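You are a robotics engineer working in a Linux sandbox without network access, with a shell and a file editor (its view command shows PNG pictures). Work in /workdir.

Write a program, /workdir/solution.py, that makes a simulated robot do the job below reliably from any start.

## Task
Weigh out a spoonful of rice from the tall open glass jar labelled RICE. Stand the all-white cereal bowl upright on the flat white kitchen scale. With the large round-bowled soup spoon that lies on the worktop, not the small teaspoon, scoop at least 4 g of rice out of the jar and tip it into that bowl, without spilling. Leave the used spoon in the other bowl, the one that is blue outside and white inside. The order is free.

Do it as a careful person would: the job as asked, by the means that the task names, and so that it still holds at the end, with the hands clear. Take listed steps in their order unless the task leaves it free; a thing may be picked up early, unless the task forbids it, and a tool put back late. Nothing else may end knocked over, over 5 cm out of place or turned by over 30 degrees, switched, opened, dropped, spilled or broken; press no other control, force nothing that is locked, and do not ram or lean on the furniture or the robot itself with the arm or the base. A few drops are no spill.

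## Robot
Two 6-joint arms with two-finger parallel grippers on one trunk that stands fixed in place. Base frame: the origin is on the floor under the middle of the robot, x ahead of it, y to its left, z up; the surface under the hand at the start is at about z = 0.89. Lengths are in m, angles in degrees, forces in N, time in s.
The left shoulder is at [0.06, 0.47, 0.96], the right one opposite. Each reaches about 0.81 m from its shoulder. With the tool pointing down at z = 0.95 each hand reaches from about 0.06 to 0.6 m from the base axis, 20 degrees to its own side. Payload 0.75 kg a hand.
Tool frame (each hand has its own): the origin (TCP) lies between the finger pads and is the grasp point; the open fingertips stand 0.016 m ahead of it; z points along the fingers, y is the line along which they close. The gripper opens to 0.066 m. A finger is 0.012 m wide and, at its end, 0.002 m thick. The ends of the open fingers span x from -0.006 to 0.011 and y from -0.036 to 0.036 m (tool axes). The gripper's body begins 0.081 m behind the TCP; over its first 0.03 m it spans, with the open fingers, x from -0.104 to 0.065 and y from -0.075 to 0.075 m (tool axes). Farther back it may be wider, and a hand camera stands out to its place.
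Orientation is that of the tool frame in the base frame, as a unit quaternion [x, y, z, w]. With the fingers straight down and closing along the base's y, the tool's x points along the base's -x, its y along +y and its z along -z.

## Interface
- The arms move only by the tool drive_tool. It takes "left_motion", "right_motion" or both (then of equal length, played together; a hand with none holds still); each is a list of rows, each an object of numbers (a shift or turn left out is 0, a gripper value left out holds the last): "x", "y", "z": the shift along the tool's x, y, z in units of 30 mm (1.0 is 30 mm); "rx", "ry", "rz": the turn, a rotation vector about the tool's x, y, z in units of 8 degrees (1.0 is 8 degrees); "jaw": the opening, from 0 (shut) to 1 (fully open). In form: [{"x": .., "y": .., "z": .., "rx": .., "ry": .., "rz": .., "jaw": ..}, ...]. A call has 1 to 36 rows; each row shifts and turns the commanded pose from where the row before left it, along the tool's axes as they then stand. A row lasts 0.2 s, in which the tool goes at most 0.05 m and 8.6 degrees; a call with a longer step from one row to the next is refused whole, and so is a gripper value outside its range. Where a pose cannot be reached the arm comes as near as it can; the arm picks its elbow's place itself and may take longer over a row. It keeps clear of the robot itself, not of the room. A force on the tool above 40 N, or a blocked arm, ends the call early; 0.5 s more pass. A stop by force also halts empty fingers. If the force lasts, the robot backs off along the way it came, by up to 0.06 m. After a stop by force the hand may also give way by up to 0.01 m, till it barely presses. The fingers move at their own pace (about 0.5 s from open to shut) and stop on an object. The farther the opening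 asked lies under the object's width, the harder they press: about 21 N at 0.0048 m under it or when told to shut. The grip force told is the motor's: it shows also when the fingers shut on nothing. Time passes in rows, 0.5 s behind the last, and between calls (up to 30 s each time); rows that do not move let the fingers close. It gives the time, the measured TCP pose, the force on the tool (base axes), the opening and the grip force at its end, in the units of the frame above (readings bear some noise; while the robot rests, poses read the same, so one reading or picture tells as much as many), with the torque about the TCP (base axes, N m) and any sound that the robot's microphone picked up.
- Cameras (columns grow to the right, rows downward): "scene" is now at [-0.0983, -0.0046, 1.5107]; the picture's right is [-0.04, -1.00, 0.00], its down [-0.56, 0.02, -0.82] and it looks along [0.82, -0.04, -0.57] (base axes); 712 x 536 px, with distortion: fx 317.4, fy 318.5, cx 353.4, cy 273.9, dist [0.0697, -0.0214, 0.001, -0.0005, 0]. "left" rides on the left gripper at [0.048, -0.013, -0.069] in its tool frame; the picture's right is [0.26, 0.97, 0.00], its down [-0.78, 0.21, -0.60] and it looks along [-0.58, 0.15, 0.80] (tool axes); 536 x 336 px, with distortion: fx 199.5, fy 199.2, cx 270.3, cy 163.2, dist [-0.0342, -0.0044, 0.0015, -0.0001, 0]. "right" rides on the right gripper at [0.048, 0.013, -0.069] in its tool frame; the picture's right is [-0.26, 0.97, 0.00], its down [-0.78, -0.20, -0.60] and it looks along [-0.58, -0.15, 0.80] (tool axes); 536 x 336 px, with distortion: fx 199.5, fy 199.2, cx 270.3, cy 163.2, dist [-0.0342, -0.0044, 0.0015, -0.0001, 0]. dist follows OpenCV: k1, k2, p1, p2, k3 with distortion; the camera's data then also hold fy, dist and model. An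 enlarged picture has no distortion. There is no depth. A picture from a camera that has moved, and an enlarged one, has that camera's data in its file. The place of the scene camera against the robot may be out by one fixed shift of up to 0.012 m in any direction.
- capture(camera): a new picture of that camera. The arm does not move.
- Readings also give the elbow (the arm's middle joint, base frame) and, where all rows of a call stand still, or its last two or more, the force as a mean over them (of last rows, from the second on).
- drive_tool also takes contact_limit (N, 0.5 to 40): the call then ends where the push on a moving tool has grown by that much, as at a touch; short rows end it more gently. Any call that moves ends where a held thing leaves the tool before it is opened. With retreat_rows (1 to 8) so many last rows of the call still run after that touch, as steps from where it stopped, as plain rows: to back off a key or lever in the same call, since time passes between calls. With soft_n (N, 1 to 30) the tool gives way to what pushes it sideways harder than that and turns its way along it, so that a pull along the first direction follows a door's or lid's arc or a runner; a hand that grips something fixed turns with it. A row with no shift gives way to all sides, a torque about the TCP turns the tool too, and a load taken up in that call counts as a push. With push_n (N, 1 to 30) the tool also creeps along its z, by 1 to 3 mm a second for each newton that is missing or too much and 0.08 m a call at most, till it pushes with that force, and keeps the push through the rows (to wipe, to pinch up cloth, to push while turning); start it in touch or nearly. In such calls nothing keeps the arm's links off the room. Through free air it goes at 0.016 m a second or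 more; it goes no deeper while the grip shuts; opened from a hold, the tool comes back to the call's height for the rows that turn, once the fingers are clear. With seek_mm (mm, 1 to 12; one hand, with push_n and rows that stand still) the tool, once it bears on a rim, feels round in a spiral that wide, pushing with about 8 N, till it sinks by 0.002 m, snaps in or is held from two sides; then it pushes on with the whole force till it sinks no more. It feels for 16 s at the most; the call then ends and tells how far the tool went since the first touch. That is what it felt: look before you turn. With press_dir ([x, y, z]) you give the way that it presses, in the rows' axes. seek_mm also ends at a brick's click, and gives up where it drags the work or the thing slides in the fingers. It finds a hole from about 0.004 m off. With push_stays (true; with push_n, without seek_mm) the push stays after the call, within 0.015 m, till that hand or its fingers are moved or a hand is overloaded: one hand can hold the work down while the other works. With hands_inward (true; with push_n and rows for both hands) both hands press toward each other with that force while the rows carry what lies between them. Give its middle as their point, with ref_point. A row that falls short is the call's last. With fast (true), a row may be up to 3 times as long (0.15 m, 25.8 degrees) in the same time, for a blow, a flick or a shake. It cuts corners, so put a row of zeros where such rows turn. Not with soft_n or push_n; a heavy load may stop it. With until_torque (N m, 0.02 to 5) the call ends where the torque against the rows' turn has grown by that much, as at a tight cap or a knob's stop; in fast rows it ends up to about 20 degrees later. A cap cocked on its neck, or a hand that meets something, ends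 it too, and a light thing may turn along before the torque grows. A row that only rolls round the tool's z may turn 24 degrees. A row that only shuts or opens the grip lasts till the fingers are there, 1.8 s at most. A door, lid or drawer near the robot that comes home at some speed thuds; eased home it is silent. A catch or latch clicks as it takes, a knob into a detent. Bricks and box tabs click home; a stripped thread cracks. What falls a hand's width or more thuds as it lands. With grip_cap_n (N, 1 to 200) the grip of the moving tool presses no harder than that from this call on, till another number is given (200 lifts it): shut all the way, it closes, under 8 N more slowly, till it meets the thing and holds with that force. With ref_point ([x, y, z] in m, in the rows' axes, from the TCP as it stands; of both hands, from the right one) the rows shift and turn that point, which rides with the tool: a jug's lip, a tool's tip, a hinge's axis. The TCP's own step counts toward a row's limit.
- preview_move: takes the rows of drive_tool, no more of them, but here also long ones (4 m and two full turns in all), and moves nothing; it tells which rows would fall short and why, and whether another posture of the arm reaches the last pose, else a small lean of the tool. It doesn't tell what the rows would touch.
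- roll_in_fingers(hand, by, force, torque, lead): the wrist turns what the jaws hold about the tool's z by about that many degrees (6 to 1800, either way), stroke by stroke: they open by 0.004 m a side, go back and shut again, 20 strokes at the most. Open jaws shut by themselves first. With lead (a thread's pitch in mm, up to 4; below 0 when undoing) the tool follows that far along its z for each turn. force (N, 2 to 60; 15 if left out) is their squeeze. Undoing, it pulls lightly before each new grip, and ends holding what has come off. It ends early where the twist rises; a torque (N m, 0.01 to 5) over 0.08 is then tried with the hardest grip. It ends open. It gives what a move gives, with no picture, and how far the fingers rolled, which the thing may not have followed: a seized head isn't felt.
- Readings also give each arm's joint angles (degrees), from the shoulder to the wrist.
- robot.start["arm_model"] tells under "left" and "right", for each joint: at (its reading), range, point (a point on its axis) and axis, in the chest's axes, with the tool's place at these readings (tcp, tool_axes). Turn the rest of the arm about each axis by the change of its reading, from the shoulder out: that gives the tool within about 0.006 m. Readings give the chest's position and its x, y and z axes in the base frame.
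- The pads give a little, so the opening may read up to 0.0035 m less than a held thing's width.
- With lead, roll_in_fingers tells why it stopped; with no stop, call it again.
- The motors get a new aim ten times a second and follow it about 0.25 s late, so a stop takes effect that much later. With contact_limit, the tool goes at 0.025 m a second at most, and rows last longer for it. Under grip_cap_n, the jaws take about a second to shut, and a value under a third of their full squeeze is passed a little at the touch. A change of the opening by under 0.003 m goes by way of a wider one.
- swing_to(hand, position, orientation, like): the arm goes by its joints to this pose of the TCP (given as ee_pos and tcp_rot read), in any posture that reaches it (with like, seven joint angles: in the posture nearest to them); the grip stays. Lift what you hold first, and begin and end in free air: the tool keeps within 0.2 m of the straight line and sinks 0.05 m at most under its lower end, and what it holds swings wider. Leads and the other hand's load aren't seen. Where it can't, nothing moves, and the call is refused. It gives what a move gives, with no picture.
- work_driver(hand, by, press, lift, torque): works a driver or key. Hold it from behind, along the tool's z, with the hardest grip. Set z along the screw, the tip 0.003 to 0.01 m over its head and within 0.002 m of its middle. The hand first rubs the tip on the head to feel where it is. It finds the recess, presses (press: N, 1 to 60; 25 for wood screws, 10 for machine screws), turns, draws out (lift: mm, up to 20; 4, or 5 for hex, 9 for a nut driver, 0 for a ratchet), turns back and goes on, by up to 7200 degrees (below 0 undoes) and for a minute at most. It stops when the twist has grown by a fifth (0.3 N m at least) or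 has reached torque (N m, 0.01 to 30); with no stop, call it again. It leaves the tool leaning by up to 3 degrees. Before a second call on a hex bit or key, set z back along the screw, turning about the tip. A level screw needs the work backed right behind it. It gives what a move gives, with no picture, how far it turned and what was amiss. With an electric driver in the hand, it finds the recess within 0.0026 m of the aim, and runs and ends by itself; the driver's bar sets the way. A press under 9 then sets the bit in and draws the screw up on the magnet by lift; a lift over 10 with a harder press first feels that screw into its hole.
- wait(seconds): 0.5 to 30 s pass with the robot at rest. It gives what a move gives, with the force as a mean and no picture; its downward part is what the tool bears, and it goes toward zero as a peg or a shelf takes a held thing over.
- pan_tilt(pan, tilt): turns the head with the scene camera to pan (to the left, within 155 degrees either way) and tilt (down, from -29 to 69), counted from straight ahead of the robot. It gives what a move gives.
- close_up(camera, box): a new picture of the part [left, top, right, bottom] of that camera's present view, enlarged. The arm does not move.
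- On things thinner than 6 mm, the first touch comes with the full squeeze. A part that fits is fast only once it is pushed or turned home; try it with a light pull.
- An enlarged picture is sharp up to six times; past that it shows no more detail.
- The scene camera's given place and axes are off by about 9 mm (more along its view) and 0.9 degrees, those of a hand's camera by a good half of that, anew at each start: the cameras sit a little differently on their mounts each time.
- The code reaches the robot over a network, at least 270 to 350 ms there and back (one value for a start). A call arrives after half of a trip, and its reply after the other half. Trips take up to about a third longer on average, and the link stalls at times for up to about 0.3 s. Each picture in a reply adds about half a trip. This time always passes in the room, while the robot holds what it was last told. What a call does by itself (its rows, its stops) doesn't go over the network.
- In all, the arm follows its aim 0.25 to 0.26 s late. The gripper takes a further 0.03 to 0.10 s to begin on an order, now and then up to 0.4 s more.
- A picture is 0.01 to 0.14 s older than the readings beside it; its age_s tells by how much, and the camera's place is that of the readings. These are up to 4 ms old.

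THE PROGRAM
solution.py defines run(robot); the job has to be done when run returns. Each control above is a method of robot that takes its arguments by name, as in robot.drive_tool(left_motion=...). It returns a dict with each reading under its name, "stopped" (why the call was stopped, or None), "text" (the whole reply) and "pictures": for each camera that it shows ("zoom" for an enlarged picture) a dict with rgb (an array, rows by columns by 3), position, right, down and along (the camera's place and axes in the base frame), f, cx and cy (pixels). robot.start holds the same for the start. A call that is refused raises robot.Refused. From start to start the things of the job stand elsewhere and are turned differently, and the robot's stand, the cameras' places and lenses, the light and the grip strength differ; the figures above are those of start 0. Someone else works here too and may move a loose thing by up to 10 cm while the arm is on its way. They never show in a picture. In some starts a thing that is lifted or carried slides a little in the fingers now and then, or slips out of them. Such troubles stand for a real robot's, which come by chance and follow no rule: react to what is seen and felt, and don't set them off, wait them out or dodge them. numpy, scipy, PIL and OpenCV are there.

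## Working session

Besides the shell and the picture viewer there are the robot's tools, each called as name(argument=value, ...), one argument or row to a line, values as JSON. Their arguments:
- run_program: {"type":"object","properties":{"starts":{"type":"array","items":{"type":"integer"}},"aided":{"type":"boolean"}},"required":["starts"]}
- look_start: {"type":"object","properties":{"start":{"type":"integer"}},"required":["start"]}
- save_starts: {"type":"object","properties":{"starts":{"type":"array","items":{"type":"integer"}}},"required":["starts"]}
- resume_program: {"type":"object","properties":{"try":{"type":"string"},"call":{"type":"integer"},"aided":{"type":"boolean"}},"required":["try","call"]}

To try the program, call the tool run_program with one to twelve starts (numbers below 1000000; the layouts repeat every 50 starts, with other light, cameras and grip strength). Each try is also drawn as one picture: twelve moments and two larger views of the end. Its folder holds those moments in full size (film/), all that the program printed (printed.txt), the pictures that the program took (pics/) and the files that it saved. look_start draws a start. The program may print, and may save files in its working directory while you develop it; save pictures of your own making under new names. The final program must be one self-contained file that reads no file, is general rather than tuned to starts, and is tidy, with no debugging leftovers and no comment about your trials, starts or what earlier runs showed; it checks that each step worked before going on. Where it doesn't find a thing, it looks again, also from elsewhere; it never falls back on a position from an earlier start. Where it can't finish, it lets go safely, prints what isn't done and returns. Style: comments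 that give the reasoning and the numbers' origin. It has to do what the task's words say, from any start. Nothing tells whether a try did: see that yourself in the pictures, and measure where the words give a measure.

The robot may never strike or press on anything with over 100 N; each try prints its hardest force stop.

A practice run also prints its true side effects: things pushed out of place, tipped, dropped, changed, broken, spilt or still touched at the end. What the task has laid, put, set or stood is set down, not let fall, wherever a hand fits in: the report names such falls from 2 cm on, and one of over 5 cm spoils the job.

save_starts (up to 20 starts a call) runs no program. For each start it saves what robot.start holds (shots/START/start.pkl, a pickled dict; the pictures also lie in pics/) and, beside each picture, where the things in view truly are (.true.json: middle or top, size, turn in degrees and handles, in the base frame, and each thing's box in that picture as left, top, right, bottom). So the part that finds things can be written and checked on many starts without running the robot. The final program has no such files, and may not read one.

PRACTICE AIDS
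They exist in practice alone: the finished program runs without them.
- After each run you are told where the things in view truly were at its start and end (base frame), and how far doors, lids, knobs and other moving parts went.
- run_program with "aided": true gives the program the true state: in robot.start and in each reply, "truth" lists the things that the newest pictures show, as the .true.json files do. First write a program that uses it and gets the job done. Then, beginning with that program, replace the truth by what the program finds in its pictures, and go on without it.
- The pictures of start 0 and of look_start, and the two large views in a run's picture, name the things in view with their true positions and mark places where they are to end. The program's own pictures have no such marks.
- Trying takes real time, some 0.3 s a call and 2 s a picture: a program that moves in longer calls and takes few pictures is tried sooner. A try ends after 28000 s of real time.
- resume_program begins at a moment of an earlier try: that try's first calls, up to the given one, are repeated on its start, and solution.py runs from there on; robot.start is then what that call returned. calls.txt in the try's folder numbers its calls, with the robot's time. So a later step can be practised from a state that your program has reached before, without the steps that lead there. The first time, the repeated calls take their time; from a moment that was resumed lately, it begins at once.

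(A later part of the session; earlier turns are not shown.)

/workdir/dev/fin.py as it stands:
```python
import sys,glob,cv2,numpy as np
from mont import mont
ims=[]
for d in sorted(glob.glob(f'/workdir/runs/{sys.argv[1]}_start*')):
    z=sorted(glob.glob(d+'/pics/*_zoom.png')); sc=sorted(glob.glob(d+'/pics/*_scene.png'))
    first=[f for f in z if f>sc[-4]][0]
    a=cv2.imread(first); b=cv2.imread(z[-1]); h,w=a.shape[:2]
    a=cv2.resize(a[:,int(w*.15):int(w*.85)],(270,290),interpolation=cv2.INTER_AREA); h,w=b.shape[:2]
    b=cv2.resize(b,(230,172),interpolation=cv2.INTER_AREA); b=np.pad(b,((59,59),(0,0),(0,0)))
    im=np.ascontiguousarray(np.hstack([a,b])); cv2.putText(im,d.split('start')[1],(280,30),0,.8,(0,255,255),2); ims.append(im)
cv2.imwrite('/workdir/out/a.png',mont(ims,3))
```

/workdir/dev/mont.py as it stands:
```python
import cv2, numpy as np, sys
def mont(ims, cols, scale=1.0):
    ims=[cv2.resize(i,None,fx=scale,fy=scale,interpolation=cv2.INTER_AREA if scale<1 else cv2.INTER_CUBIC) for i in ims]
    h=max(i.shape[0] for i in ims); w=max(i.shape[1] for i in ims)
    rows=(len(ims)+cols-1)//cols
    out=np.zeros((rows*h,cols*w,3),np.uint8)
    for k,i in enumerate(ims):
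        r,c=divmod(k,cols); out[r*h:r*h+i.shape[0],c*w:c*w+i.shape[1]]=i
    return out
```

View /workdir/out/a.png

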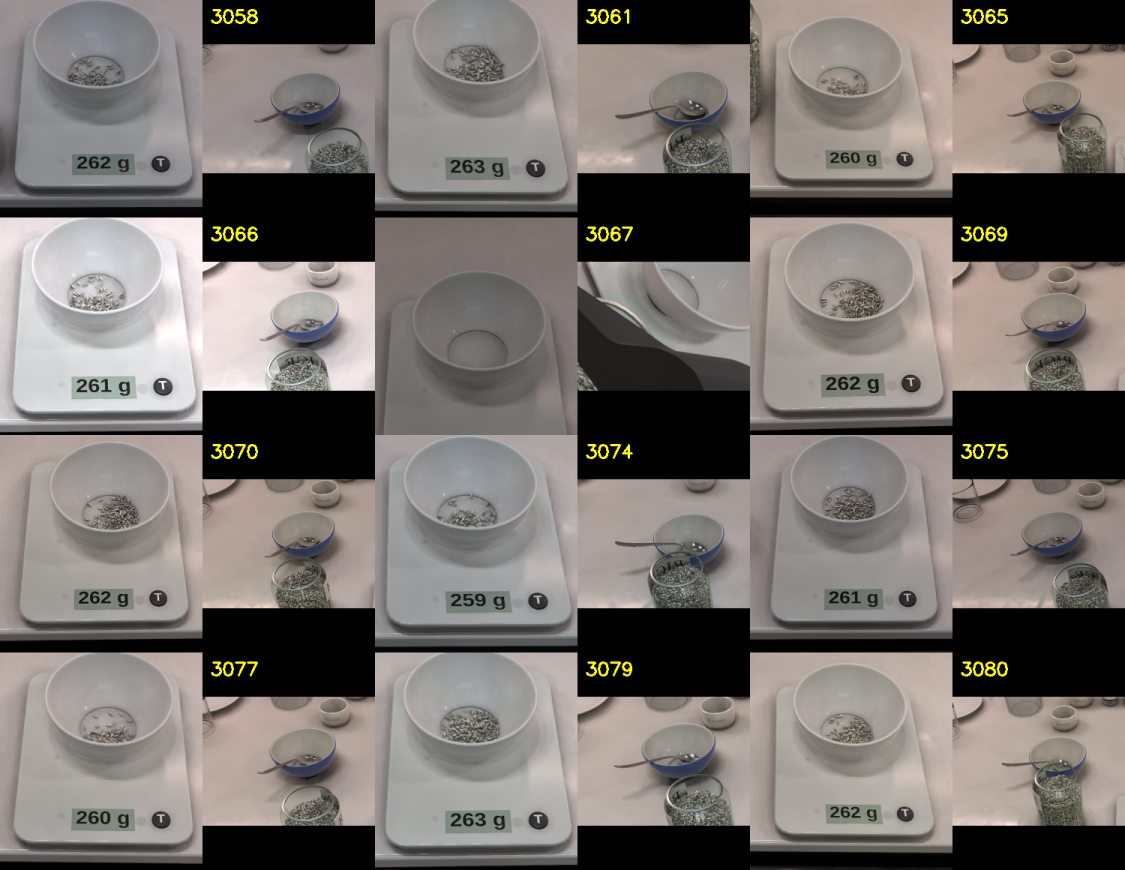

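run_program(
  starts=[3131,3132,3133,3134,3135,3136,3137,3138,3139,3140,3141,3142],
)

```text
start 3131: the program ran to its end; ended at 195 s after 117 calls; force stops 0; side effects: none; picture: runs/052_start3131/film.png
truly, at the start (base frame, m): cereal bowl middle [0.395, -0.429, 0.921], turned -147.0 degrees; kitchen scale pan top [0.378, -0.02, 0.908], turned -90.0 degrees; soup spoon middle [0.387, 0.371, 0.899], turned -38.0 degrees; rice jar middle [0.346, 0.181, 0.969], turned -148.0 degrees; cereal bowl middle [0.576, 0.198, 0.921], turned 103.0 degrees; kitchen scale tare button middle [0.274, -0.075, 0.909], slid to -0.0 (shut 0.0, open 0.002); kitchen scale middle [0.36, -0.02, 0.899], turned -90.0 degrees
truly, at the end (base frame, m): cereal bowl middle [0.381, -0.007, 0.939], turned -97.0 degrees; kitchen scale pan top [0.378, -0.02, 0.908], turned -90.0 degrees; soup spoon middle [0.518, 0.222, 0.949], turned -20.0 degrees; rice jar middle [0.346, 0.181, 0.969], turned -148.0 degrees; cereal bowl middle [0.576, 0.198, 0.921], turned 103.0 degrees; over-door hook middle [0.277, -0.778, 0.826], turned -90.0 degrees; mug middle [0.61, 0.602, 0.937], turned -90.0 degrees; tea towel loop middle [0.272, -0.778, 0.797], turned -90.0 degrees; teaspoon middle [0.52, 0.85, 0.897], turned -90.0 degrees
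truly, parts that move: kitchen scale tare button slides from 0 (shut) to 2 (open) mm: -0 at the start, -0 to -0 on the way, -0 at the end; cutlery drawer slides from 0 (shut) to 420 (open) mm: 0 at the start, 0 to 0 on the way, 0 at the end; cloth drawer slides from 0 (shut) to 420 (open) mm: 0 at the start, 0 to 0 on the way, 0 at the end

start 3132: the program ran to its end; ended at 216 s after 133 calls; force stops 0; side effects: none; picture: runs/052_start3132/film.png
truly, at the start (base frame, m): cereal bowl middle [0.54, -0.287, 0.921], turned 144.0 degrees; kitchen scale pan top [0.378, -0.07, 0.908], turned -90.0 degrees; soup spoon middle [0.361, 0.25, 0.899], turned -7.0 degrees; rice jar middle [0.355, 0.096, 0.969], turned 22.0 degrees; cereal bowl middle [0.559, 0.207, 0.921], turned 179.0 degrees; kitchen scale middle [0.36, -0.07, 0.899], turned -90.0 degrees; kitchen scale tare button middle [0.274, -0.125, 0.909], slid to -0.0 (shut 0.0, open 0.002); over-door hook middle [0.277, -0.828, 0.826], turned -90.0 degrees
truly, at the end (base frame, m): cereal bowl middle [0.38, -0.07, 0.939], turned 169.0 degrees; kitchen scale pan top [0.378, -0.07, 0.908], turned -90.0 degrees; soup spoon middle [0.511, 0.224, 0.945], turned -21.0 degrees; rice jar middle [0.355, 0.096, 0.969], turned 22.0 degrees; cereal bowl middle [0.559, 0.207, 0.921], turned 178.0 degrees; teaspoon middle [0.52, 0.8, 0.897], turned -90.0 degrees; over-door hook middle [0.277, -0.828, 0.826], turned -90.0 degrees; mug middle [0.61, 0.552, 0.937], turned -90.0 degrees
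truly, parts that move: kitchen scale tare button slides from 0 (shut) to 2 (open) mm: -0 at the start, -0 to -0 on the way, -0 at the end; sesame mill head turns from 0 (shut) to 360 (open) degrees: -0 at the start, -0 to -0 on the way, -0 at the end; cutlery drawer slides from 0 (shut) to 420 (open) mm: 0 at the start, 0 to 0 on the way, 0 at the end; cloth drawer slides from 0 (shut) to 420 (open) mm: 0 at the start, 0 to 0 on the way, 0 at the end
Looking again: the white bowl is no longer where it was.

start 3133: the program ran to its end; ended at 202 s after 119 calls; force stops 0; side effects: none; picture: runs/052_start3133/film.png
truly, at the start (base frame, m): cereal bowl middle [0.414, -0.451, 0.921], turned 126.0 degrees; kitchen scale pan top [0.378, -0.07, 0.908], turned -90.0 degrees; soup spoon middle [0.373, 0.252, 0.899], turned -9.0 degrees; rice jar middle [0.342, 0.086, 0.969], turned -180.0 degrees; cereal bowl middle [0.557, 0.156, 0.921], turned 174.0 degrees; kitchen scale tare button middle [0.274, -0.125, 0.909], slid to -0.0 (shut 0.0, open 0.002); kitchen scale middle [0.36, -0.07, 0.899], turned -90.0 degrees; mug middle [0.61, 0.552, 0.937], turned -90.0 degrees
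truly, at the end (base frame, m): cereal bowl middle [0.38, -0.067, 0.939], turned 173.0 degrees; kitchen scale pan top [0.378, -0.07, 0.908], turned -90.0 degrees; soup spoon middle [0.505, 0.17, 0.946], turned -23.0 degrees; rice jar middle [0.342, 0.086, 0.969], turned -180.0 degrees; cereal bowl middle [0.557, 0.156, 0.921], turned 174.0 degrees; teaspoon middle [0.52, 0.8, 0.897], turned -90.0 degrees; over-door hook middle [0.277, -0.828, 0.826], turned -90.0 degrees; mug middle [0.61, 0.552, 0.937], turned -90.0 degrees
truly, parts that move: kitchen scale tare button slides from 0 (shut) to 2 (open) mm: -0 at the start, -0 to -0 on the way, -0 at the end; cutlery drawer slides from 0 (shut) to 420 (open) mm: 0 at the start, 0 to 0 on the way, 0 at the end; cloth drawer slides from 0 (shut) to 420 (open) mm: 0 at the start, 0 to 0 on the way, 0 at the end

start 3134: the program ran to its end; ended at 184 s after 111 calls; force stops 0; side effects: none; picture: runs/052_start3134/film.png
truly, at the start (base frame, m): cereal bowl middle [0.467, -0.327, 0.921], turned -126.0 degrees; kitchen scale pan top [0.378, -0.12, 0.908], turned -90.0 degrees; soup spoon middle [0.41, 0.282, 0.899], turned -87.0 degrees; rice jar middle [0.363, 0.111, 0.969], turned 90.0 degrees; cereal bowl middle [0.567, 0.14, 0.921], turned 157.0 degrees; kitchen scale tare button middle [0.274, -0.175, 0.909], slid to -0.0 (shut 0.0, open 0.002); kitchen scale middle [0.36, -0.12, 0.899], turned -90.0 degrees
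truly, at the end (base frame, m): cereal bowl middle [0.383, -0.118, 0.939], turned -93.0 degrees; kitchen scale pan top [0.378, -0.12, 0.908], turned -90.0 degrees; soup spoon middle [0.526, 0.179, 0.947], turned -41.0 degrees; rice jar middle [0.363, 0.111, 0.969], turned 90.0 degrees; cereal bowl middle [0.567, 0.14, 0.921], turned 157.0 degrees; teaspoon middle [0.52, 0.75, 0.897], turned -90.0 degrees; mug middle [0.61, 0.502, 0.937], turned -90.0 degrees; kettle switch middle [0.613, 0.713, 0.928], turned to 0.0 degrees (shut 0.0, open 14.0)
truly, parts that move: kitchen scale tare button slides from 0 (shut) to 2 (open) mm: -0 at the start, -0 to -0 on the way, -0 at the end; kettle switch turns from 0 (shut) to 14 (open) degrees: 0 at the start, 0 to 0 on the way, 0 at the end; cutlery drawer slides from 0 (shut) to 420 (open) mm: 0 at the start, 0 to 0 on the way, 0 at the end; cloth drawer slides from 0 (shut) to 420 (open) mm: 0 at the start, 0 to 0 on the way, 0 at the end

start 3135: the program ran to its end; ended at 202 s after 116 calls; force stops 0; side effects: none; picture: runs/052_start3135/film.png
truly, at the start (base frame, m): cereal bowl middle [0.519, -0.312, 0.921], turned -108.0 degrees; kitchen scale pan top [0.428, -0.07, 0.908], turned -90.0 degrees; soup spoon middle [0.455, 0.295, 0.899], turned -143.0 degrees; rice jar middle [0.392, 0.124, 0.969], turned 112.0 degrees; cereal bowl middle [0.643, 0.171, 0.921], turned -100.0 degrees; kitchen scale tare button middle [0.324, -0.125, 0.909], slid to -0.0 (shut 0.0, open 0.002); kitchen scale middle [0.41, -0.07, 0.899], turned -90.0 degrees
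truly, at the end (base frame, m): cereal bowl middle [0.436, -0.07, 0.939], turned -85.0 degrees; soup spoon middle [0.603, 0.201, 0.945], turned -36.0 degrees; rice jar middle [0.392, 0.124, 0.969], turned 112.0 degrees; cereal bowl middle [0.643, 0.171, 0.921], turned -100.0 degrees; over-door hook middle [0.327, -0.828, 0.826], turned -90.0 degrees
truly, parts that move: kitchen scale tare button slides from 0 (shut) to 2 (open) mm: -0 at the start, -0 to -0 on the way, -0 at the end; cutlery drawer slides from 0 (shut) to 420 (open) mm: 0 at the start, 0 to 0 on the way, 0 at the end; cloth drawer slides from 0 (shut) to 420 (open) mm: 0 at the start, 0 to 0 on the way, 0 at the end

start 3136: the program ran to its end; ended at 211 s after 121 calls; force stops 0; side effects: none; picture: runs/052_start3136/film.png
truly, at the start (base frame, m): cereal bowl middle [0.505, -0.243, 0.921], turned 99.0 degrees; kitchen scale pan top [0.378, -0.02, 0.908], turned -90.0 degrees; soup spoon middle [0.459, 0.318, 0.899], turned -76.0 degrees; rice jar middle [0.352, 0.14, 0.969], turned 5.0 degrees; cereal bowl middle [0.593, 0.204, 0.921], turned -165.0 degrees; kitchen scale tare button middle [0.274, -0.075, 0.909], slid to -0.0 (shut 0.0, open 0.002); kitchen scale middle [0.36, -0.02, 0.899], turned -90.0 degrees
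truly, at the end (base frame, m): cereal bowl middle [0.388, -0.018, 0.939], turned 120.0 degrees; kitchen scale pan top [0.378, -0.02, 0.908], turned -90.0 degrees; soup spoon middle [0.549, 0.229, 0.945], turned -29.0 degrees; rice jar middle [0.352, 0.14, 0.969], turned 5.0 degrees; cereal bowl middle [0.593, 0.204, 0.921], turned -165.0 degrees; over-door hook middle [0.277, -0.778, 0.826], turned -90.0 degrees; mug middle [0.61, 0.602, 0.937], turned -90.0 degrees; tea towel loop middle [0.272, -0.778, 0.797], turned -90.0 degrees; teaspoon middle [0.52, 0.85, 0.897], turned -90.0 degrees
truly, parts that move: kitchen scale tare button slides from 0 (shut) to 2 (open) mm: -0 at the start, -0 to -0 on the way, -0 at the end; cutlery drawer slides from 0 (shut) to 420 (open) mm: 0 at the start, 0 to 0 on the way, 0 at the end; cloth drawer slides from 0 (shut) to 420 (open) mm: 0 at the start, 0 to 0 on the way, 0 at the end

start 3137: the program ran to its end; ended at 298 s after 175 calls; force stops 0; side effects: none; picture: runs/052_start3137/film.png
truly, at the start (base frame, m): cereal bowl middle [0.399, -0.402, 0.921], turned 48.0 degrees; kitchen scale pan top [0.378, -0.07, 0.908], turned -90.0 degrees; soup spoon middle [0.462, 0.281, 0.899], turned -173.0 degrees; rice jar middle [0.362, 0.092, 0.969], turned -151.0 degrees; cereal bowl middle [0.566, 0.147, 0.921], turned 167.0 degrees; kitchen scale tare button middle [0.274, -0.125, 0.909], slid to -0.0 (shut 0.0, open 0.002); kitchen scale middle [0.36, -0.07, 0.899], turned -90.0 degrees; mug middle [0.61, 0.552, 0.937], turned -90.0 degrees
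truly, at the end (base frame, m): cereal bowl middle [0.371, -0.062, 0.939], turned 83.0 degrees; kitchen scale pan top [0.378, -0.07, 0.908], turned -90.0 degrees; soup spoon middle [0.525, 0.173, 0.944], turned -28.0 degrees; rice jar middle [0.362, 0.092, 0.969], turned -151.0 degrees; cereal bowl middle [0.566, 0.147, 0.921], turned 167.0 degrees; teaspoon middle [0.52, 0.8, 0.897], turned -90.0 degrees; mug middle [0.61, 0.552, 0.937], turned -90.0 degrees
truly, parts that move: kitchen scale tare button slides from 0 (shut) to 2 (open) mm: -0 at the start, -0 to -0 on the way, -0 at the end; cutlery drawer slides from 0 (shut) to 420 (open) mm: 0 at the start, 0 to 0 on the way, 0 at the end; cloth drawer slides from 0 (shut) to 420 (open) mm: 0 at the start, 0 to 0 on the way, 0 at the end
Looking again: the white bowl isn't where it was seen.

start 3138: the program ran to its end; ended at 631 s after 487 calls; force stops 0; side effects: none; picture: runs/052_start3138/film.png
truly, at the start (base frame, m): cereal bowl middle [0.429, -0.384, 0.921], turned 47.0 degrees; kitchen scale pan top [0.428, -0.07, 0.908], turned -90.0 degrees; soup spoon middle [0.405, 0.266, 0.899], turned -2.0 degrees; rice jar middle [0.4, 0.101, 0.969], turned -153.0 degrees; cereal bowl middle [0.598, 0.133, 0.921], turned 166.0 degrees; kitchen scale tare button middle [0.324, -0.125, 0.909], slid to -0.0 (shut 0.0, open 0.002); kitchen scale middle [0.41, -0.07, 0.899], turned -90.0 degrees
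truly, at the end (base frame, m): cereal bowl middle [0.432, -0.061, 0.939], turned 84.0 degrees; kitchen scale pan top [0.428, -0.07, 0.908], turned -90.0 degrees; soup spoon middle [0.373, 0.169, 0.899], turned -171.0 degrees; rice jar middle [0.4, 0.101, 0.969], turned -153.0 degrees; cereal bowl middle [0.598, 0.133, 0.921], turned 166.0 degrees; over-door hook middle [0.327, -0.828, 0.826], turned -90.0 degrees
truly, parts that move: kitchen scale tare button slides from 0 (shut) to 2 (open) mm: -0 at the start, -0 to -0 on the way, -0 at the end; cutlery drawer slides from 0 (shut) to 420 (open) mm: 0 at the start, 0 to 0 on the way, 0 at the end
Looking again: the spoon is no longer where it was.
Looking again: the left hand lost its hold.
Looking again: there is no room to take the spoon.
Looking again: there is no room to take the spoon.
Looking again: there is no room to take the spoon.
Looking again: there is no room to take the spoon.
Looking again: there is no room to take the spoon.
Looking again: there is no room to take the spoon.
Looking again: there is no room to take the spoon.
Looking again: there is no room to take the spoon.
Looking again: there is no room to take the spoon.
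Looking again: there is no room to take the spoon.
Looking again: there is no room to take the spoon.
Looking again: there is no room to take the spoon.
Not done: only 0 g of rice are in the white bowl.
Not done: the spoon doesn't lie in the blue bowl.

start 3139: the program ran to its end; ended at 306 s after 181 calls; force stops 0; side effects: none; picture: runs/052_start3139/film.png
truly, at the start (base frame, m): cereal bowl middle [0.475, -0.244, 0.921], turned 25.0 degrees; kitchen scale pan top [0.428, 0.03, 0.908], turned -90.0 degrees; soup spoon middle [0.403, 0.398, 0.899], turned 14.0 degrees; rice jar middle [0.37, 0.264, 0.969], turned 163.0 degrees; cereal bowl middle [0.614, 0.303, 0.921], turned -84.0 degrees; kitchen scale tare button middle [0.324, -0.025, 0.909], slid to -0.0 (shut 0.0, open 0.002); kitchen scale middle [0.41, 0.03, 0.899], turned -90.0 degrees
truly, at the end (base frame, m): cereal bowl middle [0.434, 0.027, 0.939], turned 48.0 degrees; soup spoon middle [0.565, 0.315, 0.945], turned -14.0 degrees; rice jar middle [0.37, 0.264, 0.969], turned 163.0 degrees; cereal bowl middle [0.614, 0.303, 0.921], turned -84.0 degrees; over-door hook middle [0.327, -0.728, 0.826], turned -90.0 degrees; tea towel loop middle [0.322, -0.728, 0.797], turned -90.0 degrees
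truly, parts that move: kitchen scale tare button slides from 0 (shut) to 2 (open) mm: -0 at the start, -0 to -0 on the way, -0 at the end; cutlery drawer slides from 0 (shut) to 420 (open) mm: 0 at the start, 0 to 0 on the way, 0 at the end; cloth drawer slides from 0 (shut) to 420 (open) mm: 0 at the start, 0 to 0 on the way, 0 at the end
Looking again: the spoon isn't where it was seen.

start 3140: the program ran to its end; ended at 192 s after 116 calls; force stops 0; side effects: none; picture: runs/052_start3140/film.png
truly, at the start (base frame, m): cereal bowl middle [0.461, -0.293, 0.921], turned -29.0 degrees; kitchen scale pan top [0.428, -0.07, 0.908], turned -90.0 degrees; soup spoon middle [0.452, 0.328, 0.899], turned -124.0 degrees; rice jar middle [0.367, 0.16, 0.969], turned 46.0 degrees; cereal bowl middle [0.612, 0.196, 0.921], turned -98.0 degrees; kitchen scale tare button middle [0.324, -0.125, 0.909], slid to -0.0 (shut 0.0, open 0.002); kitchen scale middle [0.41, -0.07, 0.899], turned -90.0 degrees
truly, at the end (base frame, m): cereal bowl middle [0.426, -0.067, 0.939], turned -4.0 degrees; kitchen scale pan top [0.428, -0.07, 0.908], turned -90.0 degrees; soup spoon middle [0.568, 0.218, 0.945], turned -23.0 degrees; rice jar middle [0.367, 0.16, 0.969], turned 46.0 degrees; cereal bowl middle [0.612, 0.196, 0.921], turned -98.0 degrees; over-door hook middle [0.327, -0.828, 0.826], turned -90.0 degrees
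truly, parts that move: kitchen scale tare button slides from 0 (shut) to 2 (open) mm: -0 at the start, -0 to -0 on the way, -0 at the end; cutlery drawer slides from 0 (shut) to 420 (open) mm: 0 at the start, 0 to 0 on the way, 0 at the end; cloth drawer slides from 0 (shut) to 420 (open) mm: 0 at the start, 0 to 0 on the way, 0 at the end

start 3141: the program ran to its end; ended at 261 s after 153 calls; force stops 0; side effects: none; picture: runs/052_start3141/film.png
truly, at the start (base frame, m): cereal bowl middle [0.554, -0.326, 0.921], turned -133.0 degrees; kitchen scale pan top [0.428, -0.02, 0.908], turned -90.0 degrees; soup spoon middle [0.458, 0.327, 0.899], turned 148.0 degrees; rice jar middle [0.413, 0.171, 0.969], turned -59.0 degrees; cereal bowl middle [0.642, 0.248, 0.921], turned -7.0 degrees; kitchen scale tare button middle [0.324, -0.075, 0.909], slid to -0.0 (shut 0.0, open 0.002); kitchen scale middle [0.41, -0.02, 0.899], turned -90.0 degrees
truly, at the end (base frame, m): cereal bowl middle [0.426, -0.013, 0.939], turned -109.0 degrees; kitchen scale pan top [0.428, -0.02, 0.908], turned -90.0 degrees; soup spoon middle [0.595, 0.261, 0.945], turned -17.0 degrees; rice jar middle [0.413, 0.171, 0.969], turned -59.0 degrees; cereal bowl middle [0.642, 0.248, 0.921], turned -7.0 degrees; over-door hook middle [0.327, -0.778, 0.826], turned -90.0 degrees; tea towel loop middle [0.322, -0.778, 0.797], turned -90.0 degrees
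truly, parts that move: kitchen scale tare button slides from 0 (shut) to 2 (open) mm: -0 at the start, -0 to -0 on the way, -0 at the end; cutlery drawer slides from 0 (shut) to 420 (open) mm: 0 at the start, 0 to 0 on the way, 0 at the end; cloth drawer slides from 0 (shut) to 420 (open) mm: 0 at the start, 0 to 0 on the way, 0 at the end
Looking again: the white bowl isn't where it was seen.

start 3142: the program ran to its end; ended at 297 s after 175 calls; force stops 0; side effects: none; picture: runs/052_start3142/film.png
truly, at the start (base frame, m): cereal bowl middle [0.449, -0.316, 0.921], turned 70.0 degrees; kitchen scale pan top [0.378, -0.02, 0.908], turned -90.0 degrees; soup spoon middle [0.374, 0.319, 0.899], turned 94.0 degrees; rice jar middle [0.332, 0.157, 0.969], turned -68.0 degrees; cereal bowl middle [0.568, 0.262, 0.921], turned 124.0 degrees; kitchen scale tare button middle [0.274, -0.075, 0.909], slid to -0.0 (shut 0.0, open 0.002); kitchen scale middle [0.36, -0.02, 0.899], turned -90.0 degrees
truly, at the end (base frame, m): cereal bowl middle [0.374, -0.015, 0.939], turned 103.0 degrees; kitchen scale pan top [0.378, -0.02, 0.908], turned -90.0 degrees; soup spoon middle [0.522, 0.277, 0.944], turned -16.0 degrees; rice jar middle [0.332, 0.157, 0.969], turned -68.0 degrees; cereal bowl middle [0.568, 0.262, 0.921], turned 124.0 degrees; over-door hook middle [0.277, -0.778, 0.826], turned -90.0 degrees; mug middle [0.61, 0.602, 0.937], turned -90.0 degrees; tea towel loop middle [0.272, -0.778, 0.797], turned -90.0 degrees; teaspoon middle [0.52, 0.85, 0.897], turned -90.0 degrees
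truly, parts that move: kitchen scale tare button slides from 0 (shut) to 2 (open) mm: -0 at the start, -0 to -0 on the way, -0 at the end; cutlery drawer slides from 0 (shut) to 420 (open) mm: 0 at the start, 0 to 0 on the way, 0 at the end; cloth drawer slides from 0 (shut) to 420 (open) mm: 0 at the start, 0 to 0 on the way, 0 at the end
Looking again: the left hand missed its grip.
```

```bash
cd /workdir/dev; python3 fin.py 052; python3 -c "
import cv2; a=cv2.imread('/workdir/out/a.png'); cv2.imwrite('/workdir/out/a.png',cv2.resize(a,None,fx=.7,fy=.7,interpolation=cv2.INTER_AREA))"
```

```text
(no output)
```

View /workdir/out/a.png

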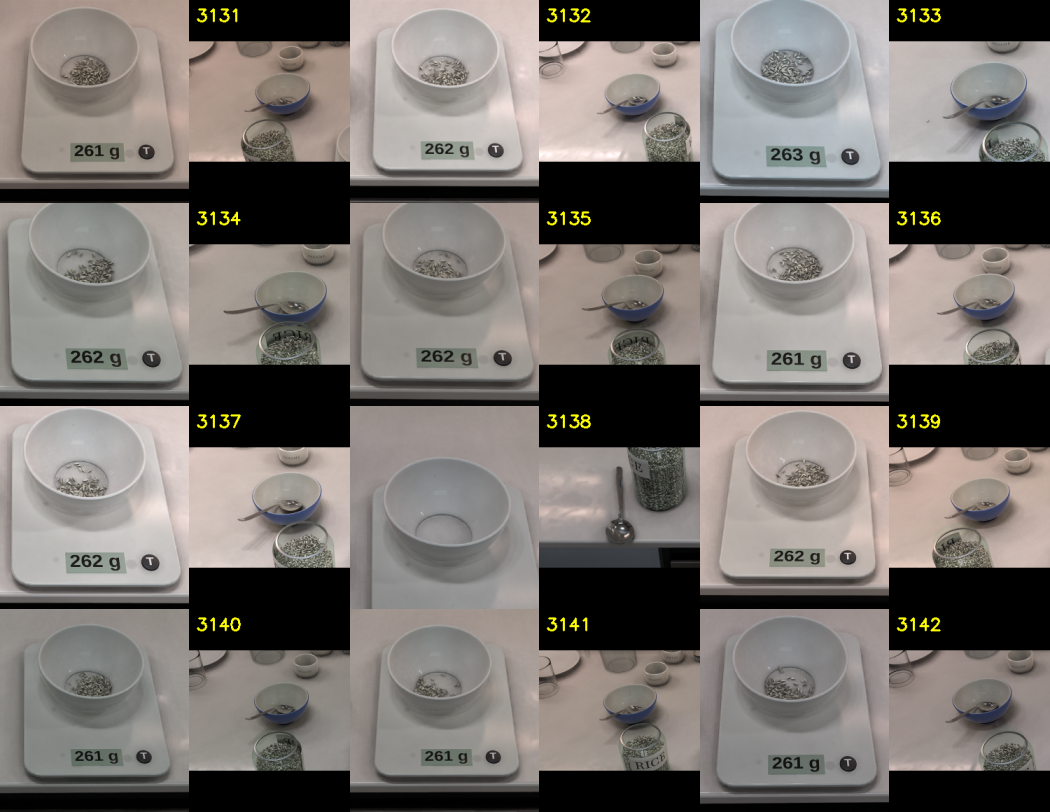

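```bash
cd /workdir; cmp solution.py dev/core.py && echo same; wc -l dev/src/*.py; ls; ls runs 2>/dev/null | tail -15
```

```text
same
  109 dev/src/a_geom.py
  120 dev/src/b_things.py
  219 dev/src/c_vision.py
  227 dev/src/d_arm.py
  198 dev/src/e_eyes.py
  586 dev/src/f_job.py
 1459 total
dev
out
pics
runs
shots
solution.py
start0
051_start3077
051_start3079
051_start3080
052_start3131
052_start3132
052_start3133
052_start3134
052_start3135
052_start3136
052_start3137
052_start3138
052_start3139
052_start3140
052_start3141
052_start3142
```

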